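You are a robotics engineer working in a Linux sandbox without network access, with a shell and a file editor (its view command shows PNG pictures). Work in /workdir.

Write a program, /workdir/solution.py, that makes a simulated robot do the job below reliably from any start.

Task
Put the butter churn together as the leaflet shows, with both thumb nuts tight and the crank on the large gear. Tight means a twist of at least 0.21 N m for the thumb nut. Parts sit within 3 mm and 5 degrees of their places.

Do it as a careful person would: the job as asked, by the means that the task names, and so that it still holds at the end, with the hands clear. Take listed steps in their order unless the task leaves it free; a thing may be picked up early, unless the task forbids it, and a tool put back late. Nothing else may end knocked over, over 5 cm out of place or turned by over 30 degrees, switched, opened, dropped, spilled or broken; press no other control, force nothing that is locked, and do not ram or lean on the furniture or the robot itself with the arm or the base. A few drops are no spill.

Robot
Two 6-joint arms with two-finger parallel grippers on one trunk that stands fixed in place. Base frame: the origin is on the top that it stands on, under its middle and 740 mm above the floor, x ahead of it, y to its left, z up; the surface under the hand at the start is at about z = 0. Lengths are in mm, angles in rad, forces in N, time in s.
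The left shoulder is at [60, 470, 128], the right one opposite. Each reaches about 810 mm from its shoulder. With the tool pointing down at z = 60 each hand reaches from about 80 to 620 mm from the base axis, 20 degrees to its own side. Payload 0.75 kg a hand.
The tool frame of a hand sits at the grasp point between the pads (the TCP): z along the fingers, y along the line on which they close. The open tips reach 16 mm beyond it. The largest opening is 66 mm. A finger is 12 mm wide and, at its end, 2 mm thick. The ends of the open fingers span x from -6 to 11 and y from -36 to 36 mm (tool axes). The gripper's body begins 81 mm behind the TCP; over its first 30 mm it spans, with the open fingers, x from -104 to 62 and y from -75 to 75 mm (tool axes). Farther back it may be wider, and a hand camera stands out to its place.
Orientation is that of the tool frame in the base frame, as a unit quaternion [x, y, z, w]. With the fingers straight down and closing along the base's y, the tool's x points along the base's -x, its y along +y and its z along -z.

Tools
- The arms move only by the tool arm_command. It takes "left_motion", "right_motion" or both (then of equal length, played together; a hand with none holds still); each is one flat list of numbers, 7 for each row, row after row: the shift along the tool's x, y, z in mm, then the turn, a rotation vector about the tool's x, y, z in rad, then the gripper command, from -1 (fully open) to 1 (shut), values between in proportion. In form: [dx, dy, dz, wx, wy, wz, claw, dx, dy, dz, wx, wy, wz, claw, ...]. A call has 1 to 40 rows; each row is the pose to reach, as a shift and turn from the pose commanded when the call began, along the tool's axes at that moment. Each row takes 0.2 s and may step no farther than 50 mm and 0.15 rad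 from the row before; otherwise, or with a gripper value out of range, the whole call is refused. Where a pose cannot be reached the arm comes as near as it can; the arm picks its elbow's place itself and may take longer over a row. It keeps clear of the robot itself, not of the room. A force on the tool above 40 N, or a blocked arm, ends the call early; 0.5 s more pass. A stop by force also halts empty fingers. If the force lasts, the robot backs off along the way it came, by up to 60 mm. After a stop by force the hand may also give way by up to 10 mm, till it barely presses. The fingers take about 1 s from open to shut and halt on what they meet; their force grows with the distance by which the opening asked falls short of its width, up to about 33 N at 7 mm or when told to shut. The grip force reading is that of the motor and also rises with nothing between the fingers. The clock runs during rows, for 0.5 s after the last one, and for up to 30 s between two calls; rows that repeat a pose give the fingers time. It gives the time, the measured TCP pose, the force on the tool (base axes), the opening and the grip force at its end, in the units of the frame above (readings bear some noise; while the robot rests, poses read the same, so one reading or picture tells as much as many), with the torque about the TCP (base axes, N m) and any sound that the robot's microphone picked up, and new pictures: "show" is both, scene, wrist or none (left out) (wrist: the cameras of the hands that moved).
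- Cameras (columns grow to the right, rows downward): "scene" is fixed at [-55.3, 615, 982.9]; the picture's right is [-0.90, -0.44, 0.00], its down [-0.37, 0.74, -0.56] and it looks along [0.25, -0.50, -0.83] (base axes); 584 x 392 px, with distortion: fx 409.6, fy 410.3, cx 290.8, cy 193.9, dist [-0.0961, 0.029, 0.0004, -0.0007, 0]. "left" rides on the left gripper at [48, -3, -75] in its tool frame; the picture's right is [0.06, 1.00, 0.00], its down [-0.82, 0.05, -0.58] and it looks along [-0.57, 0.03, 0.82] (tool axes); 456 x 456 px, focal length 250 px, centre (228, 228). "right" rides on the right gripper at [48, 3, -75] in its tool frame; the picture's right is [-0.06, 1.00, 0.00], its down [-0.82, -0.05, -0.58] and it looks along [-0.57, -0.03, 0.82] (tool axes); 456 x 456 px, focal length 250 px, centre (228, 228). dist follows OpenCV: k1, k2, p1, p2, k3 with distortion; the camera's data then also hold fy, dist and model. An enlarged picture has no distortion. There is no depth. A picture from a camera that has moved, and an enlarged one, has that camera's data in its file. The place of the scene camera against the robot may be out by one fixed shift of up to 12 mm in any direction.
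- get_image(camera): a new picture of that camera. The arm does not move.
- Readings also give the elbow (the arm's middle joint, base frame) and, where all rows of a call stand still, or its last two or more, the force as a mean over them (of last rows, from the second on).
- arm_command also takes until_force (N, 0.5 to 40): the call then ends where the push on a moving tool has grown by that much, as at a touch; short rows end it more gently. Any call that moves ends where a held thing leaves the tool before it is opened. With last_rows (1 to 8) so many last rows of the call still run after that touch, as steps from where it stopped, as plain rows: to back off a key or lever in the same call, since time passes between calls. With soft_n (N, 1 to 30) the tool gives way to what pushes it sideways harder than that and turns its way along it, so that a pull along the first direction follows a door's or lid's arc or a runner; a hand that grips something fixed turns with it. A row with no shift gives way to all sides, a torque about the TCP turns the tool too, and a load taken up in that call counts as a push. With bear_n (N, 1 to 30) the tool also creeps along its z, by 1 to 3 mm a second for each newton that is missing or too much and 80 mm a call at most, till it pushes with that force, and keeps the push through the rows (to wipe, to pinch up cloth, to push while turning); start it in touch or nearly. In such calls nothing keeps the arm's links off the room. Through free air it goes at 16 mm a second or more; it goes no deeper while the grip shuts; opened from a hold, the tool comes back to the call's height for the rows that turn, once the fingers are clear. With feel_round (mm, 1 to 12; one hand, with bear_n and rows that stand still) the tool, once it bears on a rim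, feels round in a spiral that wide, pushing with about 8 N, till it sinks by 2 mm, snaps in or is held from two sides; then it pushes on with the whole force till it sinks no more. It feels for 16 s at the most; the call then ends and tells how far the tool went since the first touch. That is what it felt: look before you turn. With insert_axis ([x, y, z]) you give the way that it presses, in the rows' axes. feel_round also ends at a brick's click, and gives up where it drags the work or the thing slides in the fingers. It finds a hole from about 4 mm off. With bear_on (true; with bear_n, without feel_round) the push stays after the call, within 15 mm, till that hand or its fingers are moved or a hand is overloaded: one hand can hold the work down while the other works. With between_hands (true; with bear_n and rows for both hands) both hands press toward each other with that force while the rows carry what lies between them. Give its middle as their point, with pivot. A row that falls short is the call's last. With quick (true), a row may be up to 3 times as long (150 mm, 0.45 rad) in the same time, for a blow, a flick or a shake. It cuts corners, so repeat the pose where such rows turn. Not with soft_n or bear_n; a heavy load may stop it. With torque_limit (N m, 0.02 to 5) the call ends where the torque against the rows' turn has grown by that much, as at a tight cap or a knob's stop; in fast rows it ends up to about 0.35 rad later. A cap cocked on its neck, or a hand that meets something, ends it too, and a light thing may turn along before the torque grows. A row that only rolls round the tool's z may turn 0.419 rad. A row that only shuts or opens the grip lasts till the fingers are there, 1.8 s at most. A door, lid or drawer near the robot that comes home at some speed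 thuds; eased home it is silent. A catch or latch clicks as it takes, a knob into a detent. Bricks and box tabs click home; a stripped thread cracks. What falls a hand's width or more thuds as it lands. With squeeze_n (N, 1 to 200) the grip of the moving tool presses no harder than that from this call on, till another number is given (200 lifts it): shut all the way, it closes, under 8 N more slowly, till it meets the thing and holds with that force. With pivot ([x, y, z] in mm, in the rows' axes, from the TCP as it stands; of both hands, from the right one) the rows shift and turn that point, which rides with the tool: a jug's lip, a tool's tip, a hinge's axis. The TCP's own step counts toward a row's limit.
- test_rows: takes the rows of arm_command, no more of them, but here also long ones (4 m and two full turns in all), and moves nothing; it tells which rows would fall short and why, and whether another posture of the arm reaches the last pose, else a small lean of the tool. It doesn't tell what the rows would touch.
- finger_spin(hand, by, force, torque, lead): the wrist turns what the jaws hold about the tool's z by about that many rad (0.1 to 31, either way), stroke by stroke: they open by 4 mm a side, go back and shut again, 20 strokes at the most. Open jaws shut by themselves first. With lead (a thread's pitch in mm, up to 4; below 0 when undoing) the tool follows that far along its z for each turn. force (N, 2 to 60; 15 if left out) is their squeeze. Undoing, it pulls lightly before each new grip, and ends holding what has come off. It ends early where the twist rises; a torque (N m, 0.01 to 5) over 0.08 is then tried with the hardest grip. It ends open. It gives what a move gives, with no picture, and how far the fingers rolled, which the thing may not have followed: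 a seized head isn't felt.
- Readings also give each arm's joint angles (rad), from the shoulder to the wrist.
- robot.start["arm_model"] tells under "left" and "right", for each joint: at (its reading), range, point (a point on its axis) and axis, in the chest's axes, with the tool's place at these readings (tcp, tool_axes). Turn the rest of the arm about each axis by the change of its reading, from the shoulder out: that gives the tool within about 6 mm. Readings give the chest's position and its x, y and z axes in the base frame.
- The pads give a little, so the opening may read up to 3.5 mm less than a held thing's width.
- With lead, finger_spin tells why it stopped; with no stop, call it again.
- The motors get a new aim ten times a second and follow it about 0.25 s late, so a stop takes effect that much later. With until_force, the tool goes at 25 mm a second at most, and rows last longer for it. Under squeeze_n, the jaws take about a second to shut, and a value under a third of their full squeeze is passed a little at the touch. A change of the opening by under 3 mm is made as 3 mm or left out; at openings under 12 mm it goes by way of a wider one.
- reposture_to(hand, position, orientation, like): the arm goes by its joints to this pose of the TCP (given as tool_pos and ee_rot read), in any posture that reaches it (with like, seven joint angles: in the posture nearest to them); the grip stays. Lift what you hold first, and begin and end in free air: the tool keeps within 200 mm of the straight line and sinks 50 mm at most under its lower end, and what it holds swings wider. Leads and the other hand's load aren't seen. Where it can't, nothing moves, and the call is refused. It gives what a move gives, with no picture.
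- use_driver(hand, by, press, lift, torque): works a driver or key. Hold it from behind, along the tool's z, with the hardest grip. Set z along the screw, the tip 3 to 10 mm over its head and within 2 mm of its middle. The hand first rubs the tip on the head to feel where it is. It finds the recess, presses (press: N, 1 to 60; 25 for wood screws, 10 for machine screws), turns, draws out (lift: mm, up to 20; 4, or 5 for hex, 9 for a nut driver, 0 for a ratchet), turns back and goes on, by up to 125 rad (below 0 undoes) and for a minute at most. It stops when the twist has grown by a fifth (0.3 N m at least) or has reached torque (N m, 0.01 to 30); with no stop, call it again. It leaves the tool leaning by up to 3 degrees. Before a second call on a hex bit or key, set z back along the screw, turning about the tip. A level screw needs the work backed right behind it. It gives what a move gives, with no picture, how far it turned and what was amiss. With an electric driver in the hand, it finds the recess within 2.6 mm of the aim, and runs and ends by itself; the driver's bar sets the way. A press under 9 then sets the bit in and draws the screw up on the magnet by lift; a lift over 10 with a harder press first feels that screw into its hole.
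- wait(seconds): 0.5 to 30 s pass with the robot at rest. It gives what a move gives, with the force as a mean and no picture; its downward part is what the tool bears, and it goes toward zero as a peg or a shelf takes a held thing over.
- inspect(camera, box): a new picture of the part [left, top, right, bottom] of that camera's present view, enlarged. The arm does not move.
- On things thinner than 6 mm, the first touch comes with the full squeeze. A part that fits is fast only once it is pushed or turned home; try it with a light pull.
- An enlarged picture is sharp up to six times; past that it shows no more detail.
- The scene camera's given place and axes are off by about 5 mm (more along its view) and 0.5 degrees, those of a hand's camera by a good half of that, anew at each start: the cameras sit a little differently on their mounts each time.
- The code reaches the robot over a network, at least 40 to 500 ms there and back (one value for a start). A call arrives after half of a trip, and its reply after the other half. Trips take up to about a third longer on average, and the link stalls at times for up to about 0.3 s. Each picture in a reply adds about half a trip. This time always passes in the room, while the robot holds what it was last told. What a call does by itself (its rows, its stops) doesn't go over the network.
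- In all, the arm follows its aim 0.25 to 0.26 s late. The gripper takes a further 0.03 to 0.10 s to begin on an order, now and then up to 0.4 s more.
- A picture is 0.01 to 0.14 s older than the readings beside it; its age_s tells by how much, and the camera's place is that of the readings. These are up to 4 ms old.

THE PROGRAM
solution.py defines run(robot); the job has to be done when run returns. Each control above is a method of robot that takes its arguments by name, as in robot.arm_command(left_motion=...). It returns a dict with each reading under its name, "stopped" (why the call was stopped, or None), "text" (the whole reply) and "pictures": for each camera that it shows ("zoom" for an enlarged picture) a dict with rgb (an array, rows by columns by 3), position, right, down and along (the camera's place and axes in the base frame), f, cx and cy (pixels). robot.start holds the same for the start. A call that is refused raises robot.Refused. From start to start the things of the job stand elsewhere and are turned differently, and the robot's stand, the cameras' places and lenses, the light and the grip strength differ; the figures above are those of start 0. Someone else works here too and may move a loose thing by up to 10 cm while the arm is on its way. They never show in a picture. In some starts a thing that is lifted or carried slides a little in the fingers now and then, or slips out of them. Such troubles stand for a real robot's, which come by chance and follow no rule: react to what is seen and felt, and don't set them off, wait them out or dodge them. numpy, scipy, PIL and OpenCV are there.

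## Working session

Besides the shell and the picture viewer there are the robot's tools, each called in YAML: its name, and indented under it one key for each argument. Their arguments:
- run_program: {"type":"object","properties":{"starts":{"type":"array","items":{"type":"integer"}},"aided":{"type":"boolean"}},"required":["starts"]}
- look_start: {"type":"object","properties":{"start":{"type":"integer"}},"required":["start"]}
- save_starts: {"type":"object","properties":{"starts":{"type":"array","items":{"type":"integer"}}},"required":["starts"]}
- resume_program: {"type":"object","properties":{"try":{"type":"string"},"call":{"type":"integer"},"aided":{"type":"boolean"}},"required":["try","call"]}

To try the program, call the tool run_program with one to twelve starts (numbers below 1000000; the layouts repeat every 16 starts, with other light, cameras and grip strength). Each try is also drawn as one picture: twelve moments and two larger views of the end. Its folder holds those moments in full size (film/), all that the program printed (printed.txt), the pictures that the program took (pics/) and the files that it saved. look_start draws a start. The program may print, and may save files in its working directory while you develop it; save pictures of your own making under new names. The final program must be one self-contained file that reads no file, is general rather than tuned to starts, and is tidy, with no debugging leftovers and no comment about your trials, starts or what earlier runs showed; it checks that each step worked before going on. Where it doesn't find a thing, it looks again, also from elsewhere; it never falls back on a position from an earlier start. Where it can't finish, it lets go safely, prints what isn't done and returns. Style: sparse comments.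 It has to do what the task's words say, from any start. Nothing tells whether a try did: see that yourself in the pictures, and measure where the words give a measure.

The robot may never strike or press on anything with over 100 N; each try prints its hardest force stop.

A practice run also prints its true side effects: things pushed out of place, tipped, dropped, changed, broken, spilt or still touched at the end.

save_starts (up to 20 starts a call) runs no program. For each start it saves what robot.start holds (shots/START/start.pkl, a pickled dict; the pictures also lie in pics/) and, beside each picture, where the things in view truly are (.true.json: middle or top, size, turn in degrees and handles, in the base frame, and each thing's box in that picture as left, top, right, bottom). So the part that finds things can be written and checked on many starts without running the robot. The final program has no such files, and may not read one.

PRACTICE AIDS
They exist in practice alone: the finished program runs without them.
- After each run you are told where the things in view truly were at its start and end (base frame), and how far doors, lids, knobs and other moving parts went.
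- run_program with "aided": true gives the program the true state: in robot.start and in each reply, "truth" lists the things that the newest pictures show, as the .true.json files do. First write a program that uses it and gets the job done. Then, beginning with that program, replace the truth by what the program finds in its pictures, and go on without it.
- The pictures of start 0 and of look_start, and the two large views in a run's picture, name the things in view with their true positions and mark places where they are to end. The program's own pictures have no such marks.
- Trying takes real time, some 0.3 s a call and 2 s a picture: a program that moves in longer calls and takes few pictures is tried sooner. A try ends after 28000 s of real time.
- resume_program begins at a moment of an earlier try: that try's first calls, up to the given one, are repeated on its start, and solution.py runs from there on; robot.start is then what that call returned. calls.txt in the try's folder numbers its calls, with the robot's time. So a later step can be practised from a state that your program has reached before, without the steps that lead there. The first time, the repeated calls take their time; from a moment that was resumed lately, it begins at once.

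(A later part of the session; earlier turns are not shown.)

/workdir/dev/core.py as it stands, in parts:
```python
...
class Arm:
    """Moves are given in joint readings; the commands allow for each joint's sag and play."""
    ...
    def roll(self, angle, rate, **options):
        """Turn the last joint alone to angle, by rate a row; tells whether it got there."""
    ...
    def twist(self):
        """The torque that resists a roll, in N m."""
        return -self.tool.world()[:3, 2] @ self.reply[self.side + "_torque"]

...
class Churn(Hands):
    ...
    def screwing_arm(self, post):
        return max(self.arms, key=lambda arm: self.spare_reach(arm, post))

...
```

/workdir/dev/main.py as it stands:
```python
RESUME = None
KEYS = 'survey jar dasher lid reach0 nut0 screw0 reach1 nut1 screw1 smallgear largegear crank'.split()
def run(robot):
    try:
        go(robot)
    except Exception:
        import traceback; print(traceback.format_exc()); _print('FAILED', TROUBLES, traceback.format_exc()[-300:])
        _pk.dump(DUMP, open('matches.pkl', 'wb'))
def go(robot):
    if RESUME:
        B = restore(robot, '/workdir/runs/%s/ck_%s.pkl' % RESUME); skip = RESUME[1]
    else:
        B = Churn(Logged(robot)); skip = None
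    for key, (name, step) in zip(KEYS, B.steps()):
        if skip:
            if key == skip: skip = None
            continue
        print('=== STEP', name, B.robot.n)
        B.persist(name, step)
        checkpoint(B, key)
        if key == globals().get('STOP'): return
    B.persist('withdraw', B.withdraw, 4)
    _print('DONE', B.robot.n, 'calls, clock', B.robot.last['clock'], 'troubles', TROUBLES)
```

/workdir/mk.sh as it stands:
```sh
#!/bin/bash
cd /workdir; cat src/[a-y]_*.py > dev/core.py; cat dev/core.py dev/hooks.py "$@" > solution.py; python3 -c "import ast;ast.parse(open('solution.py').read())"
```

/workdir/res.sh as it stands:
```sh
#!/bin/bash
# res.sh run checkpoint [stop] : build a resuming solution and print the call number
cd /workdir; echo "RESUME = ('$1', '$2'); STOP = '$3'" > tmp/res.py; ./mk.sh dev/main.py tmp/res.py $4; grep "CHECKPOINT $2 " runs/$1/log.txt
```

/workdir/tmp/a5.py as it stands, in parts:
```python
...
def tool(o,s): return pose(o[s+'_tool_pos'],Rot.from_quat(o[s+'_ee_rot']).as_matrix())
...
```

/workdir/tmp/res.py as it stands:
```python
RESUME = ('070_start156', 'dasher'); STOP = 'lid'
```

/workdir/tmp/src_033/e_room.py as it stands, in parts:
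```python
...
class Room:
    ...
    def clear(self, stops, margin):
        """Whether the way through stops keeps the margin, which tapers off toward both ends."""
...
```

run_program:
  starts: [163,164,166,167,168,169,170,171,172,173,174,175]

```text
start 163: the program ran to its end; ended at 935 s after 549 calls; force stops 0; side effects: none; picture: runs/075_start163/film.png
truly, at the start (base frame, mm): churn stand middle [299.0, 58.0, 82.0], turned 95.0 degrees; churn jar middle [305.0, 278.0, 64.0], turned -149.0 degrees; churn dasher middle [236.0, 405.0, 77.0], turned -86.0 degrees; churn lid middle [380.0, -290.0, 22.0], turned -90.0 degrees; small gear middle [288.0, -300.0, 14.0], turned -13.0 degrees; large gear middle [248.0, -215.0, 22.0], turned -90.0 degrees; churn crank middle [134.0, -249.0, 22.0], turned 136.0 degrees; thumb nut middle [379.0, 412.0, 12.0], turned -132.0 degrees; thumb nut middle [293.0, -355.0, 12.0], turned 90.0 degrees; churn leaflet middle [559.0, 22.0, 133.0], turned -90.0 degrees; grey prep tray middle [318.0, -290.0, 6.0], turned -90.0 degrees; teal prep tray middle [295.0, 348.0, 6.0], turned -86.0 degrees
truly, at the end (base frame, mm): churn stand middle [294.0, 56.0, 82.0], turned 94.0 degrees; churn jar middle [295.0, 56.0, 76.0], turned -150.0 degrees; churn dasher middle [294.0, 56.0, 95.0], turned -131.0 degrees; churn lid middle [294.0, 56.0, 148.0], turned -86.0 degrees; small gear middle [294.0, 56.0, 158.0], turned -41.0 degrees; large gear middle [334.0, 60.0, 166.0], turned -164.0 degrees; churn crank middle [342.0, 34.0, 191.0], turned -74.0 degrees; thumb nut middle [287.0, 141.0, 155.0], turned 93.0 degrees; thumb nut middle [300.0, -29.0, 155.0], turned 61.0 degrees; napkin middle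 [276.0, -584.0, 18.0], its own corners [[254.0, -585.0, 1.0], [209.0, -657.0, 1.0], [303.0, -586.0, 1.0], [311.0, -460.0, 3.0]], 23% lying open; teal prep tray middle [295.0, 348.0, 6.0], turned -86.0 degrees; grey prep tray middle [318.0, -290.0, 6.0], turned -90.0 degrees
The churn is assembled.

start 164: the program ran to its end; ended at 1220 s after 646 calls; force stops 0; side effects: none; picture: runs/075_start164/film.png
truly, at the start (base frame, mm): churn stand middle [348.0, -51.0, 82.0], turned 172.0 degrees; churn jar middle [389.0, 273.0, 64.0], turned -77.0 degrees; churn dasher middle [302.0, 406.0, 77.0], turned -164.0 degrees; churn lid middle [428.0, -329.0, 22.0], turned -92.0 degrees; small gear middle [336.0, -310.0, 14.0], turned -92.0 degrees; large gear middle [299.0, -249.0, 22.0], turned -92.0 degrees; churn crank middle [152.0, -343.0, 22.0], turned 56.0 degrees; thumb nut middle [404.0, 409.0, 12.0], turned 8.0 degrees; thumb nut middle [329.0, -371.0, 12.0], turned -169.0 degrees; teal prep tray middle [371.0, 342.0, 6.0], turned -85.0 degrees; grey prep tray middle [366.0, -327.0, 6.0], turned -92.0 degrees
truly, at the end (base frame, mm): churn stand middle [345.0, -68.0, 82.0], turned 166.0 degrees; churn jar middle [345.0, -69.0, 76.0], turned -173.0 degrees; churn dasher middle [344.0, -68.0, 95.0], turned 61.0 degrees; churn lid middle [344.0, -68.0, 148.0], turned 166.0 degrees; small gear middle [344.0, -68.0, 158.0], turned -29.0 degrees; large gear middle [334.0, -107.0, 166.0], turned -65.0 degrees; churn crank middle [323.0, -83.0, 191.0], turned 115.0 degrees; thumb nut middle [262.0, -47.0, 155.0], turned -34.0 degrees; thumb nut middle [427.0, -88.0, 155.0], turned -107.0 degrees; napkin middle [326.0, -634.0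, 18.0], its own corners [[304.0, -635.0, 1.0], [258.0, -707.0, 1.0], [353.0, -636.0, 1.0], [361.0, -510.0, 3.0]], 23% lying open; teal prep tray middle [371.0, 342.0, 6.0], turned -85.0 degrees; grey prep tray middle [366.0, -327.0, 6.0], turned -92.0 degrees
Could not yet put on the small gear: the large gear is not where it was
The churn is assembled.

start 166: the program ran to its end; ended at 1022 s after 578 calls; force stops 0; side effects: none; picture: runs/075_start166/film.png
truly, at the start (base frame, mm): churn stand middle [283.0, 36.0, 82.0], turned 136.0 degrees; churn jar middle [356.0, 330.0, 64.0], turned -96.0 degrees; churn dasher middle [236.0, 457.0, 77.0], turned -8.0 degrees; churn lid middle [380.0, -256.0, 22.0], turned -88.0 degrees; small gear middle [292.0, -260.0, 14.0], turned 13.0 degrees; large gear middle [261.0, -171.0, 22.0], turned -115.0 degrees; churn crank middle [235.0, -312.0, 26.0], turned -88.0 degrees; thumb nut middle [403.0, 439.0, 12.0], turned 169.0 degrees; thumb nut middle [282.0, -338.0, 12.0], turned -179.0 degrees; churn leaflet middle [563.0, 30.0, 133.0], turned -90.0 degrees; napkin middle [276.0, -584.0, 18.0], its own corners [[254.0, -585.0, 1.0], [208.0, -657.0, 1.0], [303.0, -586.0, 1.0], [311.0, -460.0, 3.0]], 23% lying open; grey prep tray middle [318.0, -259.0, 6.0], turned -88.0 degrees; teal prep tray middle [307.0, 390.0, 6.0], turned -96.0 degrees
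truly, at the end (base frame, mm): churn stand middle [282.0, 33.0, 82.0], turned 135.0 degrees; churn jar middle [283.0, 33.0, 76.0], turned -152.0 degrees; churn dasher middle [283.0, 33.0, 95.0], turned -60.0 degrees; churn lid middle [283.0, 33.0, 148.0], turned -45.0 degrees; small gear middle [282.0, 34.0, 158.0], turned -61.0 degrees; large gear middle [311.0, 61.0, 166.0], turned -178.0 degrees; churn crank middle [312.0, 35.0, 191.0], turned -88.0 degrees; thumb nut middle [222.0, 93.0, 155.0], turned 159.0 degrees; thumb nut middle [342.0, -27.0, 155.0], turned -18.0 degrees; napkin middle [276.0, -584.0, 18.0], its own corners [[254.0, -585.0, 1.0], [208.0, -657.0, 1.0], [303.0, -586.0, 1.0], [311.0, -460.0, 3.0]], 23% lying open; teal prep tray middle [307.0, 390.0, 6.0], turned -96.0 degrees; grey prep tray middle [318.0, -258.0, 6.0], turned -88.0 degrees
The churn is assembled.

start 167: the program ran to its end; ended at 1202 s after 687 calls; force stops 0; side effects: none; picture: runs/075_start167/film.png
truly, at the start (base frame, mm): churn stand middle [293.0, 128.0, 82.0], turned 177.0 degrees; churn jar middle [239.0, 362.0, 64.0], turned 170.0 degrees; churn dasher middle [370.0, 382.0, 77.0], turned -45.0 degrees; churn lid middle [382.0, -249.0, 22.0], turned -92.0 degrees; small gear middle [290.0, -231.0, 14.0], turned -92.0 degrees; large gear middle [285.0, -158.0, 22.0], turned 174.0 degrees; churn crank middle [218.0, -200.0, 26.0], turned -104.0 degrees; thumb nut middle [281.0, 485.0, 12.0], turned 60.0 degrees; thumb nut middle [292.0, -311.0, 12.0], turned 88.0 degrees; grey prep tray middle [320.0, -247.0, 6.0], turned -92.0 degrees; churn leaflet middle [563.0, 80.0, 133.0], turned -90.0 degrees; teal prep tray middle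 [310.0, 423.0, 6.0], turned -97.0 degrees; napkin middle [276.0, -534.0, 18.0], its own corners [[254.0, -535.0, 1.0], [209.0, -607.0, 1.0], [303.0, -536.0, 1.0], [311.0, -410.0, 3.0]], 23% lying open
truly, at the end (base frame, mm): churn stand middle [292.0, 135.0, 82.0], turned 176.0 degrees; churn jar middle [292.0, 135.0, 76.0], turned 172.0 degrees; churn lid middle [292.0, 136.0, 148.0], turned -4.0 degrees; small gear middle [292.0, 135.0, 158.0], turned 41.0 degrees; large gear middle [295.0, 176.0, 166.0], turned -179.0 degrees; churn crank middle [295.0, 149.0, 191.0], turned -89.0 degrees; thumb nut middle [208.0, 141.0, 155.0], turned -97.0 degrees; thumb nut middle [377.0, 129.0, 155.0], turned -137.0 degrees; napkin middle [276.0, -534.0, 18.0], its own corners [[254.0, -535.0, 1.0], [209.0, -607.0, 1.0], [303.0, -536.0, 1.0], [311.0, -410.0, 3.0]], 23% lying open; teal prep tray middle [310.0, 423.0, 6.0], turned -97.0 degrees; grey prep tray middle [320.0, -247.0, 6.0], turned -92.0 degrees
The churn is assembled.

start 168: the program ran to its end; ended at 1130 s after 634 calls; force stops 0; side effects: none; picture: runs/075_start168/film.png
truly, at the start (base frame, mm): churn stand middle [408.0, -64.0, 82.0], turned -76.0 degrees; churn jar middle [406.0, 306.0, 64.0], turned -65.0 degrees; churn dasher middle [249.0, 379.0, 77.0], turned -85.0 degrees; churn lid middle [430.0, -340.0, 22.0], turned -90.0 degrees; small gear middle [334.0, -398.0, 14.0], turned 14.0 degrees; large gear middle [298.0, -265.0, 22.0], turned -90.0 degrees; churn crank middle [277.0, -402.0, 26.0], turned 81.0 degrees; thumb nut middle [307.0, 277.0, 12.0], turned 42.0 degrees; thumb nut middle [343.0, -448.0, 12.0], turned 106.0 degrees; teal prep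 tray middle [333.0, 333.0, 6.0], turned -65.0 degrees; grey prep tray middle [368.0, -340.0, 6.0], turned -90.0 degrees
truly, at the end (base frame, mm): churn stand middle [401.0, -44.0, 82.0], turned -71.0 degrees; churn jar middle [401.0, -45.0, 76.0], turned -158.0 degrees; churn dasher middle [401.0, -43.0, 95.0], turned 140.0 degrees; churn lid middle [401.0, -43.0, 148.0], turned -70.0 degrees; small gear middle [401.0, -43.0, 158.0], turned 50.0 degrees; large gear middle [440.0, -29.0, 166.0], turned -18.0 degrees; churn crank middle [432.0, -54.0, 191.0], turned -108.0 degrees; thumb nut middle [373.0, 37.0, 155.0], turned 87.0 degrees; thumb nut middle [430.0, -124.0, 155.0], turned 167.0 degrees; napkin middle [326.0, -634.0, 18.0], its own corners [[304.0, -635.0, 1.0], [258.0, -707.0, 1.0], [353.0, -636.0, 1.0], [361.0, -510.0, 3.0]], 23% lying open; teal prep tray middle [333.0, 333.0, 6.0], turned -65.0 degrees; grey prep tray middle [368.0, -340.0, 6.0], turned -90.0 degrees
The churn is assembled.

start 169: the program ran to its end; ended at 1092 s after 587 calls; force stops 0; side effects: none; picture: runs/075_start169/film.png
truly, at the start (base frame, mm): churn stand middle [358.0, 29.0, 82.0], turned 40.0 degrees; churn jar middle [428.0, 288.0, 64.0], turned -91.0 degrees; churn dasher middle [407.0, 419.0, 77.0], turned -148.0 degrees; churn lid middle [430.0, -340.0, 22.0], turned -90.0 degrees; small gear middle [338.0, -325.0, 14.0], turned -90.0 degrees; large gear middle [278.0, -257.0, 22.0], turned 103.0 degrees; churn crank middle [196.0, -346.0, 22.0], turned -73.0 degrees; thumb nut middle [342.0, 319.0, 12.0], turned -111.0 degrees; thumb nut middle [338.0, -390.0, 12.0], turned -174.0 degrees; grey prep tray middle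 [368.0, -340.0, 6.0], turned -90.0 degrees; churn leaflet middle [613.0, -20.0, 133.0], turned -90.0 degrees; teal prep tray middle [373.0, 344.0, 6.0], turned -91.0 degrees; napkin middle [326.0, -634.0, 18.0], its own corners [[304.0, -635.0, 1.0], [258.0, -707.0, 1.0], [353.0, -636.0, 1.0], [361.0, -510.0, 3.0]], 23% lying open
truly, at the end (base frame, mm): churn stand middle [358.0, 30.0, 82.0], turned 42.0 degrees; churn jar middle [358.0, 29.0, 76.0], turned -157.0 degrees; churn dasher middle [358.0, 30.0, 95.0], turned 130.0 degrees; churn lid middle [358.0, 31.0, 148.0], turned -138.0 degrees; small gear middle [358.0, 30.0, 158.0], turned -139.0 degrees; large gear middle [385.0, 0.0, 166.0], turned 149.0 degrees; churn crank middle [399.0, 23.0, 191.0], turned 59.0 degrees; thumb nut middle [420.0, 87.0, 155.0], turned -125.0 degrees; thumb nut middle [295.0, -27.0, 155.0], turned -168.0 degrees; napkin middle [326.0, -634.0, 18.0], its own corners [[304.0, -635.0, 1.0], [258.0, -707.0, 1.0], [353.0, -636.0, 1.0], [361.0, -510.0, 3.0]], 23% lying open; teal prep tray middle [373.0, 344.0, 6.0], turned -91.0 degrees; grey prep tray middle [367.0, -331.0, 6.0], turned -88.0 degrees
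Could not yet put the lid on: the lid is not where it was
Could not yet put on the first thumb nut: the large gear is not where it was
The churn is assembled.

start 170: the program ran to its end; ended at 1022 s after 616 calls; force stops 0; side effects: none; picture: runs/075_start170/film.png
truly, at the start (base frame, mm): churn stand middle [416.0, -24.0, 82.0], turned 97.0 degrees; churn jar middle [423.0, 295.0, 64.0], turned -90.0 degrees; churn lid middle [431.0, -292.0, 22.0], turned -89.0 degrees; small gear middle [339.0, -279.0, 14.0], turned -89.0 degrees; large gear middle [298.0, -219.0, 22.0], turned -89.0 degrees; churn crank middle [185.0, -251.0, 22.0], turned 100.0 degrees; thumb nut middle [473.0, 403.0, 12.0], turned 160.0 degrees; thumb nut middle [345.0, -358.0, 12.0], turned 91.0 degrees; grey prep tray middle [369.0, -293.0, 6.0], turned -89.0 degrees; teal prep tray middle [368.0, 350.0, 6.0], turned -90.0 degrees; napkin middle [326.0, -584.0, 18.0], its own corners [[304.0, -585.0, 1.0], [258.0, -657.0, 1.0], [353.0, -586.0, 1.0], [361.0, -460.0, 3.0]], 23% lying open; churn leaflet middle [613.0, 30.0, 133.0], turned -90.0 degrees
truly, at the end (base frame, mm): churn stand middle [413.0, -19.0, 82.0], turned 98.0 degrees; churn jar middle [414.0, -19.0, 76.0], turned -158.0 degrees; churn dasher middle [413.0, -19.0, 95.0], turned -133.0 degrees; churn lid middle [414.0, -19.0, 148.0], turned -82.0 degrees; small gear middle [413.0, -20.0, 158.0], turned -43.0 degrees; large gear middle [454.0, -13.0, 166.0], turned -10.0 degrees; churn crank middle [448.0, -39.0, 192.0], turned -100.0 degrees; thumb nut middle [401.0, 66.0, 155.0], turned 52.0 degrees; thumb nut middle [425.0, -103.0, 155.0], turned 77.0 degrees; napkin middle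 [326.0, -584.0, 18.0], its own corners [[304.0, -585.0, 1.0], [258.0, -657.0, 1.0], [353.0, -586.0, 1.0], [361.0, -460.0, 3.0]], 23% lying open; teal prep tray middle [368.0, 350.0, 6.0], turned -90.0 degrees; grey prep tray middle [369.0, -293.0, 6.0], turned -89.0 degrees
The churn is assembled.

start 171: the program ran to its end; ended at 1261 s after 619 calls; force stops 0; side effects: none; picture: runs/075_start171/film.png
truly, at the start (base frame, mm): churn stand middle [415.0, -13.0, 82.0], turned 87.0 degrees; churn jar middle [407.0, 275.0, 64.0], turned -77.0 degrees; churn dasher middle [256.0, 375.0, 77.0], turned -179.0 degrees; churn lid middle [432.0, -349.0, 22.0], turned -92.0 degrees; small gear middle [337.0, -344.0, 14.0], turned 125.0 degrees; large gear middle [302.0, -270.0, 22.0], turned -92.0 degrees; churn crank middle [106.0, -318.0, 22.0], turned 127.0 degrees; thumb nut middle [393.0, 357.0, 12.0], turned -145.0 degrees; thumb nut middle [343.0, -412.0, 12.0], turned 88.0 degrees; grey prep tray middle [370.0, -347.0, 6.0], turned -92.0 degrees; teal prep tray middle [341.0, 316.0, 6.0], turned -77.0 degrees; napkin middle [326.0, -634.0, 18.0], its own corners [[304.0, -635.0, 1.0], [258.0, -707.0, 1.0], [353.0, -636.0, 1.0], [361.0, -510.0, 3.0]], 23% lying open
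truly, at the end (base frame, mm): churn stand middle [411.0, -13.0, 82.0], turned 86.0 degrees; churn jar middle [412.0, -14.0, 76.0], turned -156.0 degrees; churn dasher middle [412.0, -12.0, 95.0], turned 55.0 degrees; churn lid middle [411.0, -13.0, 148.0], turned -94.0 degrees; small gear middle [412.0, -13.0, 158.0], turned 145.0 degrees; large gear middle [452.0, -15.0, 166.0], turned -161.0 degrees; churn crank middle [427.0, -24.0, 191.0], turned -161.0 degrees; thumb nut middle [417.0, 72.0, 155.0], turned 129.0 degrees; thumb nut middle [406.0, -98.0, 155.0], turned 141.0 degrees; napkin middle [326.0, -634.0, 18.0], its own corners [[304.0, -635.0, 1.0], [258.0, -707.0, 1.0], [353.0, -636.0, 1.0], [361.0, -510.0, 3.0]], 23% lying open; grey prep tray middle [370.0, -347.0, 6.0], turned -92.0 degrees; teal prep tray middle [341.0, 316.0, 6.0], turned -77.0 degrees
Could not yet put on the second thumb nut: the nut is not where it was
The churn is assembled.

start 172: the program ran to its end; ended at 1261 s after 719 calls; force stops 0; side effects: none; picture: runs/075_start172/film.png
truly, at the start (base frame, mm): churn stand middle [344.0, 42.0, 82.0], turned -53.0 degrees; churn jar middle [426.0, 279.0, 64.0], turned -86.0 degrees; churn dasher middle [295.0, 329.0, 77.0], turned -30.0 degrees; churn lid middle [427.0, -305.0, 22.0], turned -94.0 degrees; small gear middle [338.0, -313.0, 14.0], turned -92.0 degrees; large gear middle [303.0, -239.0, 22.0], turned -124.0 degrees; churn crank middle [195.0, -326.0, 22.0], turned -25.0 degrees; thumb nut middle [448.0, 399.0, 12.0], turned 116.0 degrees; thumb nut middle [336.0, -363.0, 12.0], turned 86.0 degrees; grey prep tray middle [366.0, -300.0, 6.0], turned -94.0 degrees; churn leaflet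 middle [613.0, 30.0, 133.0], turned -90.0 degrees; teal prep tray middle [367.0, 329.0, 6.0], turned -86.0 degrees; napkin middle [326.0, -584.0, 18.0], its own corners [[304.0, -585.0, 1.0], [259.0, -657.0, 1.0], [353.0, -586.0, 1.0], [361.0, -460.0, 3.0]], 23% lying open
truly, at the end (base frame, mm): churn stand middle [336.0, 25.0, 82.0], turned -62.0 degrees; churn jar middle [338.0, 25.0, 76.0], turned -138.0 degrees; churn dasher middle [337.0, 25.0, 95.0], turned -57.0 degrees; churn lid middle [337.0, 25.0, 148.0], turned -62.0 degrees; small gear middle [337.0, 25.0, 158.0], turned 123.0 degrees; large gear middle [372.0, 43.0, 166.0], turned 140.0 degrees; churn crank middle [393.0, 26.0, 191.0], turned -40.0 degrees; thumb nut middle [297.0, 100.0, 155.0], turned 144.0 degrees; thumb nut middle [376.0, -50.0, 155.0], turned 35.0 degrees; napkin middle [326.0, -584.0, 18.0], its own corners [[304.0, -585.0, 1.0], [259.0, -657.0, 1.0], [353.0, -586.0, 1.0], [361.0, -460.0, 3.0]], 23% lying open; teal prep tray middle [367.0, 329.0, 6.0], turned -86.0 degrees; grey prep tray middle [366.0, -300.0, 6.0], turned -94.0 degrees
Could not yet put on the second thumb nut: the left arm was stopped: stopped in row 6 (left hand): the held thing left the tool; the commanded pose is now the measured one
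The churn is assembled.

start 173: the program ran to its end; ended at 933 s after 587 calls; force stops 0; side effects: none; picture: runs/075_start173/film.png
truly, at the start (base frame, mm): churn stand middle [296.0, -18.0, 82.0], turned -146.0 degrees; churn jar middle [247.0, 202.0, 64.0], turned 77.0 degrees; churn dasher middle [302.0, 348.0, 77.0], turned -57.0 degrees; churn lid middle [374.0, -319.0, 22.0], turned -88.0 degrees; small gear middle [282.0, -307.0, 14.0], turned -88.0 degrees; large gear middle [240.0, -248.0, 22.0], turned -88.0 degrees; churn crank middle [229.0, -374.0, 26.0], turned -88.0 degrees; thumb nut middle [401.0, 263.0, 12.0], turned 70.0 degrees; thumb nut middle [287.0, -406.0, 12.0], turned -143.0 degrees; grey prep tray middle [312.0, -321.0, 6.0], turned -88.0 degrees; churn leaflet middle [563.0, -44.0, 133.0], turned -93.0 degrees; napkin middle [276.0, -634.0, 18.0], its own corners [[254.0, -635.0, 1.0], [208.0, -707.0, 1.0], [303.0, -636.0, 1.0], [311.0, -510.0, 3.0]], 23% lying open; teal prep tray middle [307.0, 266.0, 6.0], turned -89.0 degrees
truly, at the end (base frame, mm): churn stand middle [294.0, -16.0, 82.0], turned -144.0 degrees; churn jar middle [294.0, -16.0, 76.0], turned 97.0 degrees; churn dasher middle [294.0, -17.0, 95.0], turned -70.0 degrees; churn lid middle [294.0, -16.0, 148.0], turned -144.0 degrees; small gear middle [294.0, -17.0, 158.0], turned -69.0 degrees; large gear middle [317.0, -49.0, 166.0], turned -87.0 degrees; churn crank middle [316.0, -22.0, 191.0], turned 93.0 degrees; thumb nut middle [362.0, 35.0, 155.0], turned 3.0 degrees; thumb nut middle [225.0, -67.0, 155.0], turned -119.0 degrees; napkin middle [276.0, -634.0, 18.0], its own corners [[254.0, -635.0, 1.0], [208.0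, -707.0, 1.0], [303.0, -636.0, 1.0], [311.0, -510.0, 3.0]], 23% lying open; grey prep tray middle [312.0, -321.0, 6.0], turned -88.0 degrees; teal prep tray middle [307.0, 266.0, 6.0], turned -89.0 degrees
The churn is assembled.

start 174: the program ran to its end; ended at 1346 s after 800 calls; force stops 0; side effects: none; picture: runs/075_start174/film.png
truly, at the start (base frame, mm): churn stand middle [340.0, 73.0, 82.0], turned -145.0 degrees; churn jar middle [385.0, 331.0, 64.0], turned -100.0 degrees; churn dasher middle [390.0, 458.0, 77.0], turned 178.0 degrees; churn lid middle [430.0, -240.0, 22.0], turned -90.0 degrees; small gear middle [338.0, -225.0, 14.0], turned -90.0 degrees; large gear middle [298.0, -165.0, 22.0], turned -90.0 degrees; churn crank middle [167.0, -242.0, 22.0], turned -48.0 degrees; thumb nut middle [290.0, 367.0, 12.0], turned -19.0 degrees; thumb nut middle [337.0, -288.0, 12.0], turned 9.0 degrees; grey prep tray middle [368.0, -240.0, 6.0], turned -90.0 degrees; churn leaflet middle [603.0, 141.0, 133.0], turned -90.0 degrees; teal prep tray middle [340.0, 394.0, 6.0], turned -100.0 degrees; napkin middle [326.0, -534.0, 18.0], its own corners [[304.0, -535.0, 1.0], [258.0, -607.0, 1.0], [353.0, -536.0, 1.0], [361.0, -410.0, 3.0]], 23% lying open
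truly, at the end (base frame, mm): churn stand middle [337.0, 79.0, 82.0], turned -145.0 degrees; churn jar middle [337.0, 81.0, 76.0], turned -148.0 degrees; churn dasher middle [338.0, 80.0, 95.0], turned 122.0 degrees; churn lid middle [337.0, 80.0, 148.0], turned -146.0 degrees; small gear middle [337.0, 80.0, 158.0], turned 32.0 degrees; large gear middle [360.0, 46.0, 166.0], turned -5.0 degrees; churn crank middle [334.0, 48.0, 191.0], turned 175.0 degrees; thumb nut middle [407.0, 127.0, 155.0], turned 75.0 degrees; thumb nut middle [267.0, 31.0, 155.0], turned 4.0 degrees; napkin middle [326.0, -534.0, 18.0], its own corners [[304.0, -535.0, 1.0], [258.0, -607.0, 1.0], [353.0, -536.0, 1.0], [361.0, -410.0, 3.0]], 23% lying open; teal prep tray middle [340.0, 394.0, 6.0], turned -100.0 degrees; grey prep tray middle [368.0, -240.0, 6.0], turned -90.0 degrees
Could not yet put the lid on: the right arm was stopped: stopped in row 7 (right hand): the held thing left the tool; the commanded pose is now the measured one
Could not yet put on the second thumb nut: the nut is not where it was
Could not yet put on the large gear: the right arm was stopped: stopped in row 4 (right hand): the held thing left the tool; the commanded pose is now the measured one
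Could not yet put on the crank: the left arm was stopped: stopped in row 7 (left hand): the held thing left the tool; the commanded pose is now the measured one
The churn is assembled.

start 175: the program ran to its end; ended at 1177 s after 659 calls; force stops 0; side effects: none; picture: runs/075_start175/film.png
truly, at the start (base frame, mm): churn stand middle [333.0, -42.0, 82.0], turned -3.0 degrees; churn jar middle [395.0, 276.0, 64.0], turned -100.0 degrees; churn dasher middle [289.0, 366.0, 77.0], turned -29.0 degrees; churn lid middle [430.0, -340.0, 22.0], turned -90.0 degrees; small gear middle [338.0, -325.0, 14.0], turned -90.0 degrees; large gear middle [298.0, -265.0, 22.0], turned -90.0 degrees; churn crank middle [166.0, -324.0, 22.0], turned -83.0 degrees; thumb nut middle [395.0, 382.0, 12.0], turned -170.0 degrees; thumb nut middle [343.0, -405.0, 12.0], turned 90.0 degrees; grey prep tray middle [368.0, -340.0, 6.0], turned -90.0 degrees; teal prep tray middle [351.0, 340.0, 6.0], turned -100.0 degrees; napkin middle [326.0, -634.0, 18.0], its own corners [[304.0, -635.0, 1.0], [258.0, -707.0, 1.0], [353.0, -636.0, 1.0], [361.0, -510.0, 3.0]], 23% lying open; churn leaflet middle [613.0, -20.0, 133.0], turned -90.0 degrees
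truly, at the end (base frame, mm): churn stand middle [329.0, -61.0, 82.0], turned -10.0 degrees; churn jar middle [330.0, -61.0, 76.0], turned 154.0 degrees; churn dasher middle [330.0, -61.0, 95.0], turned -70.0 degrees; churn lid middle [330.0, -61.0, 148.0], turned 169.0 degrees; small gear middle [330.0, -61.0, 158.0], turned -70.0 degrees; large gear middle [322.0, -101.0, 166.0], turned -91.0 degrees; churn crank middle [323.0, -75.0, 191.0], turned 89.0 degrees; thumb nut middle [246.0, -46.0, 155.0], turned 108.0 degrees; thumb nut middle [413.0, -76.0, 155.0], turned 76.0 degrees; napkin middle [326.0, -634.0, 18.0], its own corners [[304.0, -635.0, 1.0], [258.0, -707.0, 1.0], [353.0, -636.0, 1.0], [361.0, -510.0, 3.0]], 23% lying open; teal prep tray middle [351.0, 340.0, 6.0], turned -100.0 degrees; grey prep tray middle [368.0, -340.0, 6.0], turned -90.0 degrees
The churn is assembled.
```

View /workdir/runs/075_start167/film.png

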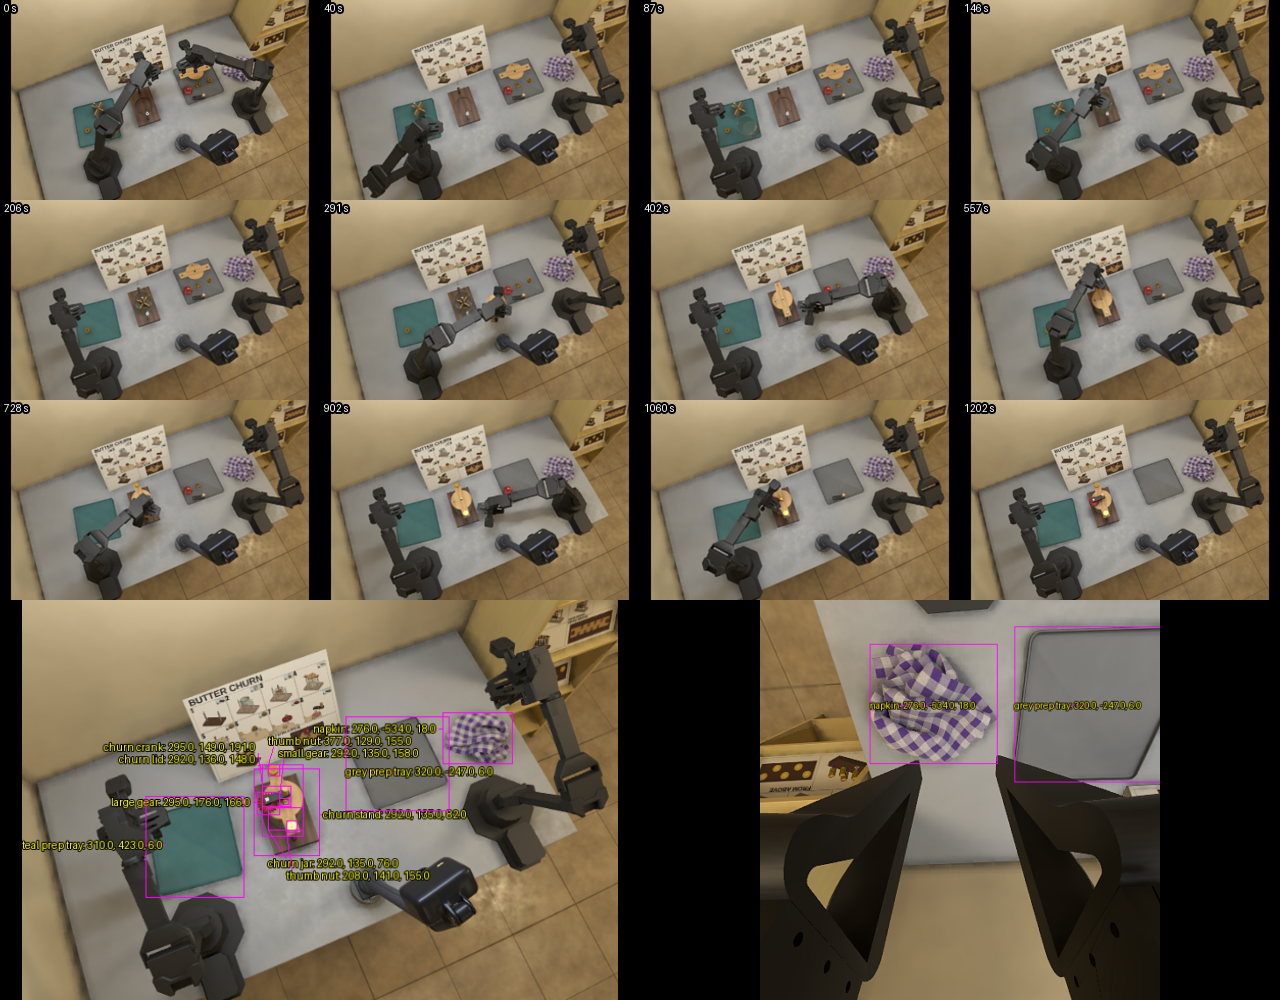

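View /workdir/runs/075_start174/film.png

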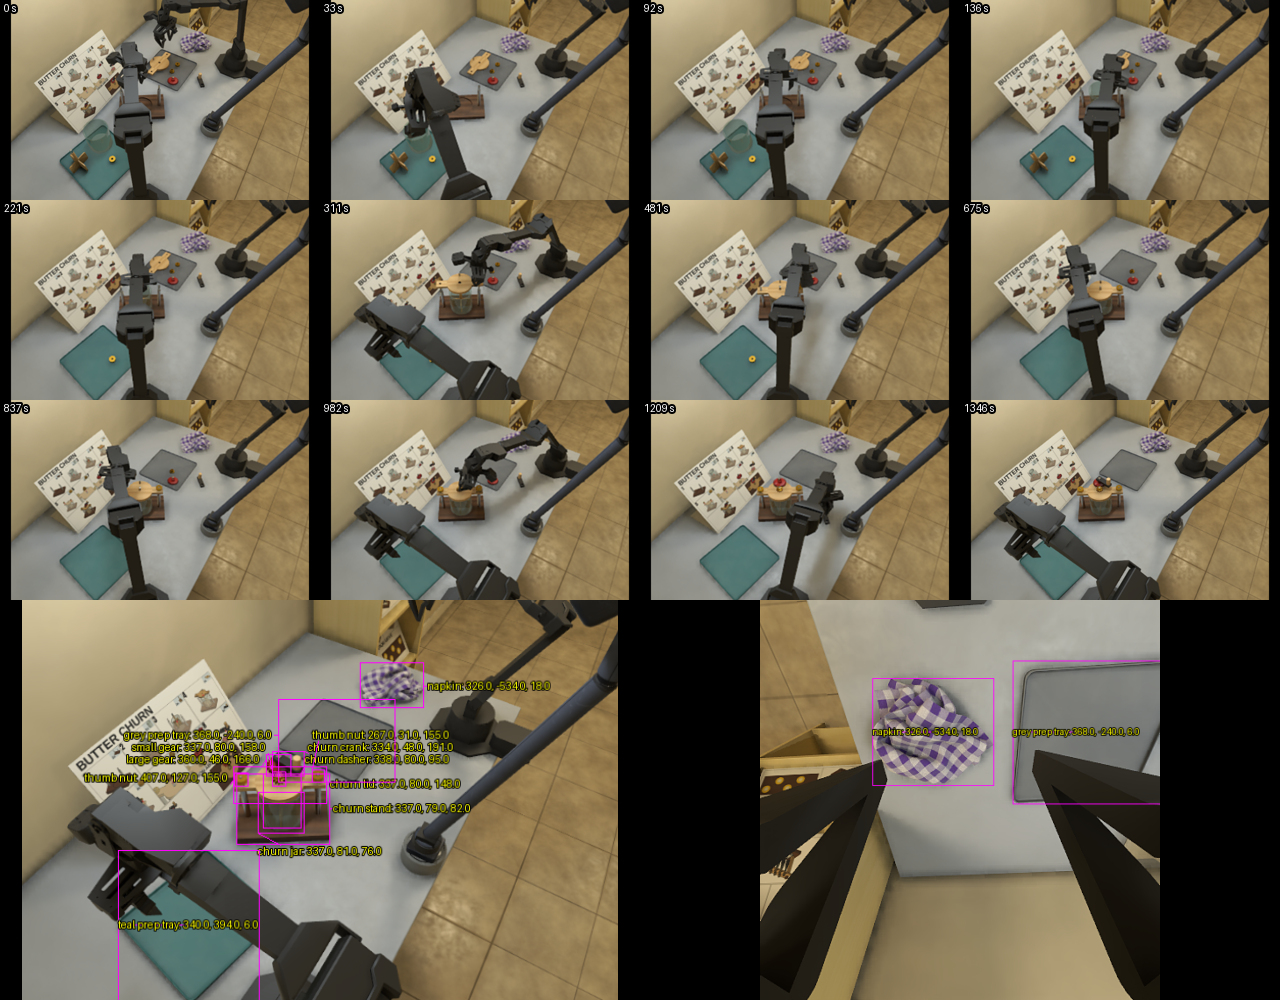

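```bash
cd /workdir && cat tmp/chk.py; python3 tmp/chk.py 070 | cut -c1-220; grep -n -i "twist\|tighten\]" runs/070_start153/log.txt | cut -c1-260 | head -12; grep -n "tighten" -A14 dev/hooks.py | head -40
```

```text
import sys, glob, re
for d in sorted(glob.glob('runs/%s_*' % sys.argv[1])):
    L = open(d + '/log.txt').read()
    print(d[5:], re.findall(r'peak ([\d.]+)', L), [t[:70] for t in re.findall(r'TROUBLE (.*)', L)])
070_start153 ['0.34', '0.38'] []
070_start154 ['0.37', '0.36'] []
070_start155 ['0.35', '0.36'] ['the nut is not where it was']
070_start156 [] ['the nut is not where it was', 'the lid is not where it was', 'the lid cannot be taken hold of', 'the lid cannot be taken hold of', 'the lid cannot be taken hold of', 'the lid cannot be taken hold of', '
070_start157 ['0.36', '0.37'] []
070_start158 ['0.35', '0.35'] ['the dasher is not where it was']
070_start159 ['0.41', '0.38'] ['the left arm was stopped: stopped in row 11 (left hand): the held thin', 'the nut is not where it was']
070_start160 ['0.35', '0.37'] []
070_start161 ['0.40', '0.39'] []
070_start162 ['0.35', '0.36'] ['the right arm was stopped: stopped in row 8 (right hand): the held thi', 'the right arm was stopped: stopped in row 10 (right hand): the held th']
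070_start165 ['0.43', '0.37'] ['the dasher is not where it was']
070_start181 ['0.36', '0.36'] []
300:  [tighten] 339 peak 0.34 w 25.1
395:  [tighten] 463 peak 0.38 w 25.1
132:trace(Churn, 'tighten', lambda s, r, arm: 'peak %.2f w %.1f' % (r, arm.width))
133-trace(Hands, 'scrub', lambda s, r, arm, seat, yaw, h, rad: 'r %.1f %s' % (rad, s.offset(arm, seat, yaw) * (1, 1, 1, 57.3)))
134-TRIES = False
135-_examine0 = Search.examine
136-def _examine(self, arm, zoom, thing, guesses):
137-    m = _examine0(self, arm, zoom, thing, guesses); overlay(self, zoom, m)
138-    print('    %d examine %s f%d n%d q%.2f' % (self.robot.n, thing.kind, zoom.f, len(m.edges), m.quality), P6(arm.camera.world() @ m.T))
139-    if thing.strayed: _pk.dump((self, arm.side, zoom.rgb, zoom.f, zoom.centre, self.things.index(thing), guesses), open('ex%04d.pkl' % self.robot.n, 'wb')) if _module() is None else 0
140-    return m
141-Search.examine = _examine
142-_route0 = Room.route
143-def _route(self, goal):
144-    t0 = _tm.process_time()
145-    try:
146-        r = _route0(self, goal)
```

```bash
cd /workdir && cat > tmp/tw.py <<'EOF'
_screw0 = Churn.screw
_twist0 = Arm.twist
READ = []
def _tw(self):
    r = _twist0(self); READ.append((round(float(self.tool.q[5]), 3), round(float(r), 3))); return r
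Arm.twist = _tw
def _screw(self, k):
    r = _screw0(self, k)
    _print('TIGHTEN', READ[-14:]); q5 = READ[-1][0]; READ.clear()
    arm = self.screwing_arm(self.posts[k]); arm.roll(q5 - 0.5, 0.2)
    for _ in range(14):
        arm.roll(arm.command[5] + 0.04, 0.02); arm.twist()
    _print('FREE', arm.side, [t for _, t in READ]); READ.clear()
    return r
Churn.screw = _screw
EOF
./res.sh 070_start153 nut0 screw1 tmp/tw.py; ./res.sh 070_start160 nut0 screw1 tmp/tw.py > /dev/null; grep "CHECKPOINT nut0" runs/070_start160/log.txt; ./res.sh 070_start153 nut0 screw1 tmp/tw.py
```

```text
== CHECKPOINT nut0 call 253
== CHECKPOINT nut0 call 219
== CHECKPOINT nut0 call 253
```

resume_program:
  try: "070_start153"
  call: 253

```text
start 153: the program ran to its end; ended at 835 s after 257 calls; force stops 0; side effects: none; picture: runs/076_start153/film.png
truly, at the start (base frame, mm): churn stand middle [358.0, 29.0, 82.0], turned 40.0 degrees; churn jar middle [427.0, 288.0, 64.0], turned -91.0 degrees; churn dasher middle [407.0, 419.0, 77.0], turned -148.0 degrees; churn lid middle [430.0, -340.0, 22.0], turned -90.0 degrees; small gear middle [338.0, -325.0, 14.0], turned -90.0 degrees; large gear middle [278.0, -257.0, 22.0], turned 103.0 degrees; churn crank middle [196.0, -346.0, 22.0], turned -73.0 degrees; thumb nut middle [342.0, 319.0, 12.0], turned -111.0 degrees; thumb nut middle [338.0, -390.0, 12.0], turned -174.0 degrees; grey prep tray middle [368.0, -340.0, 6.0], turned -90.0 degrees; churn leaflet middle [613.0, -20.0, 133.0], turned -90.0 degrees; teal prep tray middle [373.0, 344.0, 6.0], turned -91.0 degrees
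truly, at the end (base frame, mm): churn stand middle [357.0, 30.0, 82.0], turned 42.0 degrees; churn jar middle [357.0, 29.0, 76.0], turned -116.0 degrees; churn dasher middle [357.0, 30.0, 95.0], turned 132.0 degrees; churn lid middle [357.0, 30.0, 148.0], turned -138.0 degrees; small gear middle [338.0, -325.0, 14.0], turned -90.0 degrees; large gear middle [278.0, -257.0, 22.0], turned 103.0 degrees; churn crank middle [196.0, -346.0, 22.0], turned -73.0 degrees; thumb nut middle [421.0, 87.0, 155.0], turned 168.0 degrees; thumb nut middle [294.0, -27.0, 155.0], turned -161.0 degrees; churn leaflet middle [613.0, -20.0, 133.0], turned -90.0 degrees; teal prep tray middle [373.0, 344.0, 6.0], turned -91.0 degrees; napkin middle [326.0, -634.0, 18.0], its own corners [[304.0, -635.0, 1.0], [259.0, -707.0, 1.0], [353.0, -636.0, 1.0], [361.0, -510.0, 3.0]], 23% lying open; grey prep tray middle [368.0, -340.0, 6.0], turned -90.0 degrees
TIGHTEN [(-0.528, 0.21), (-0.494, 0.23), (-0.455, 0.28), (-0.422, 0.31), (-0.385, 0.35)]
FREE right [-0.0, 0.0, -0.0, -0.04, 0.01, -0.01, -0.02, -0.0, -0.01, 0.02, 0.02, -0.0, -0.01, -0.03]
TIGHTEN [(-0.916, 0.22), (-0.881, 0.24), (-0.848, 0.29), (-0.81, 0.34)]
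FREE left [0.04, 0.09, 0.03, -0.041, 0.08, -0.04, 0.02, -0.01, 0.03, -0.001, -0.05, -0.031, 0.02, -0.0]
```

```bash
cd /workdir && cat src/*.py > solution.py && cmp solution.py tmp/final_075.py && echo same
```

```text
same
```

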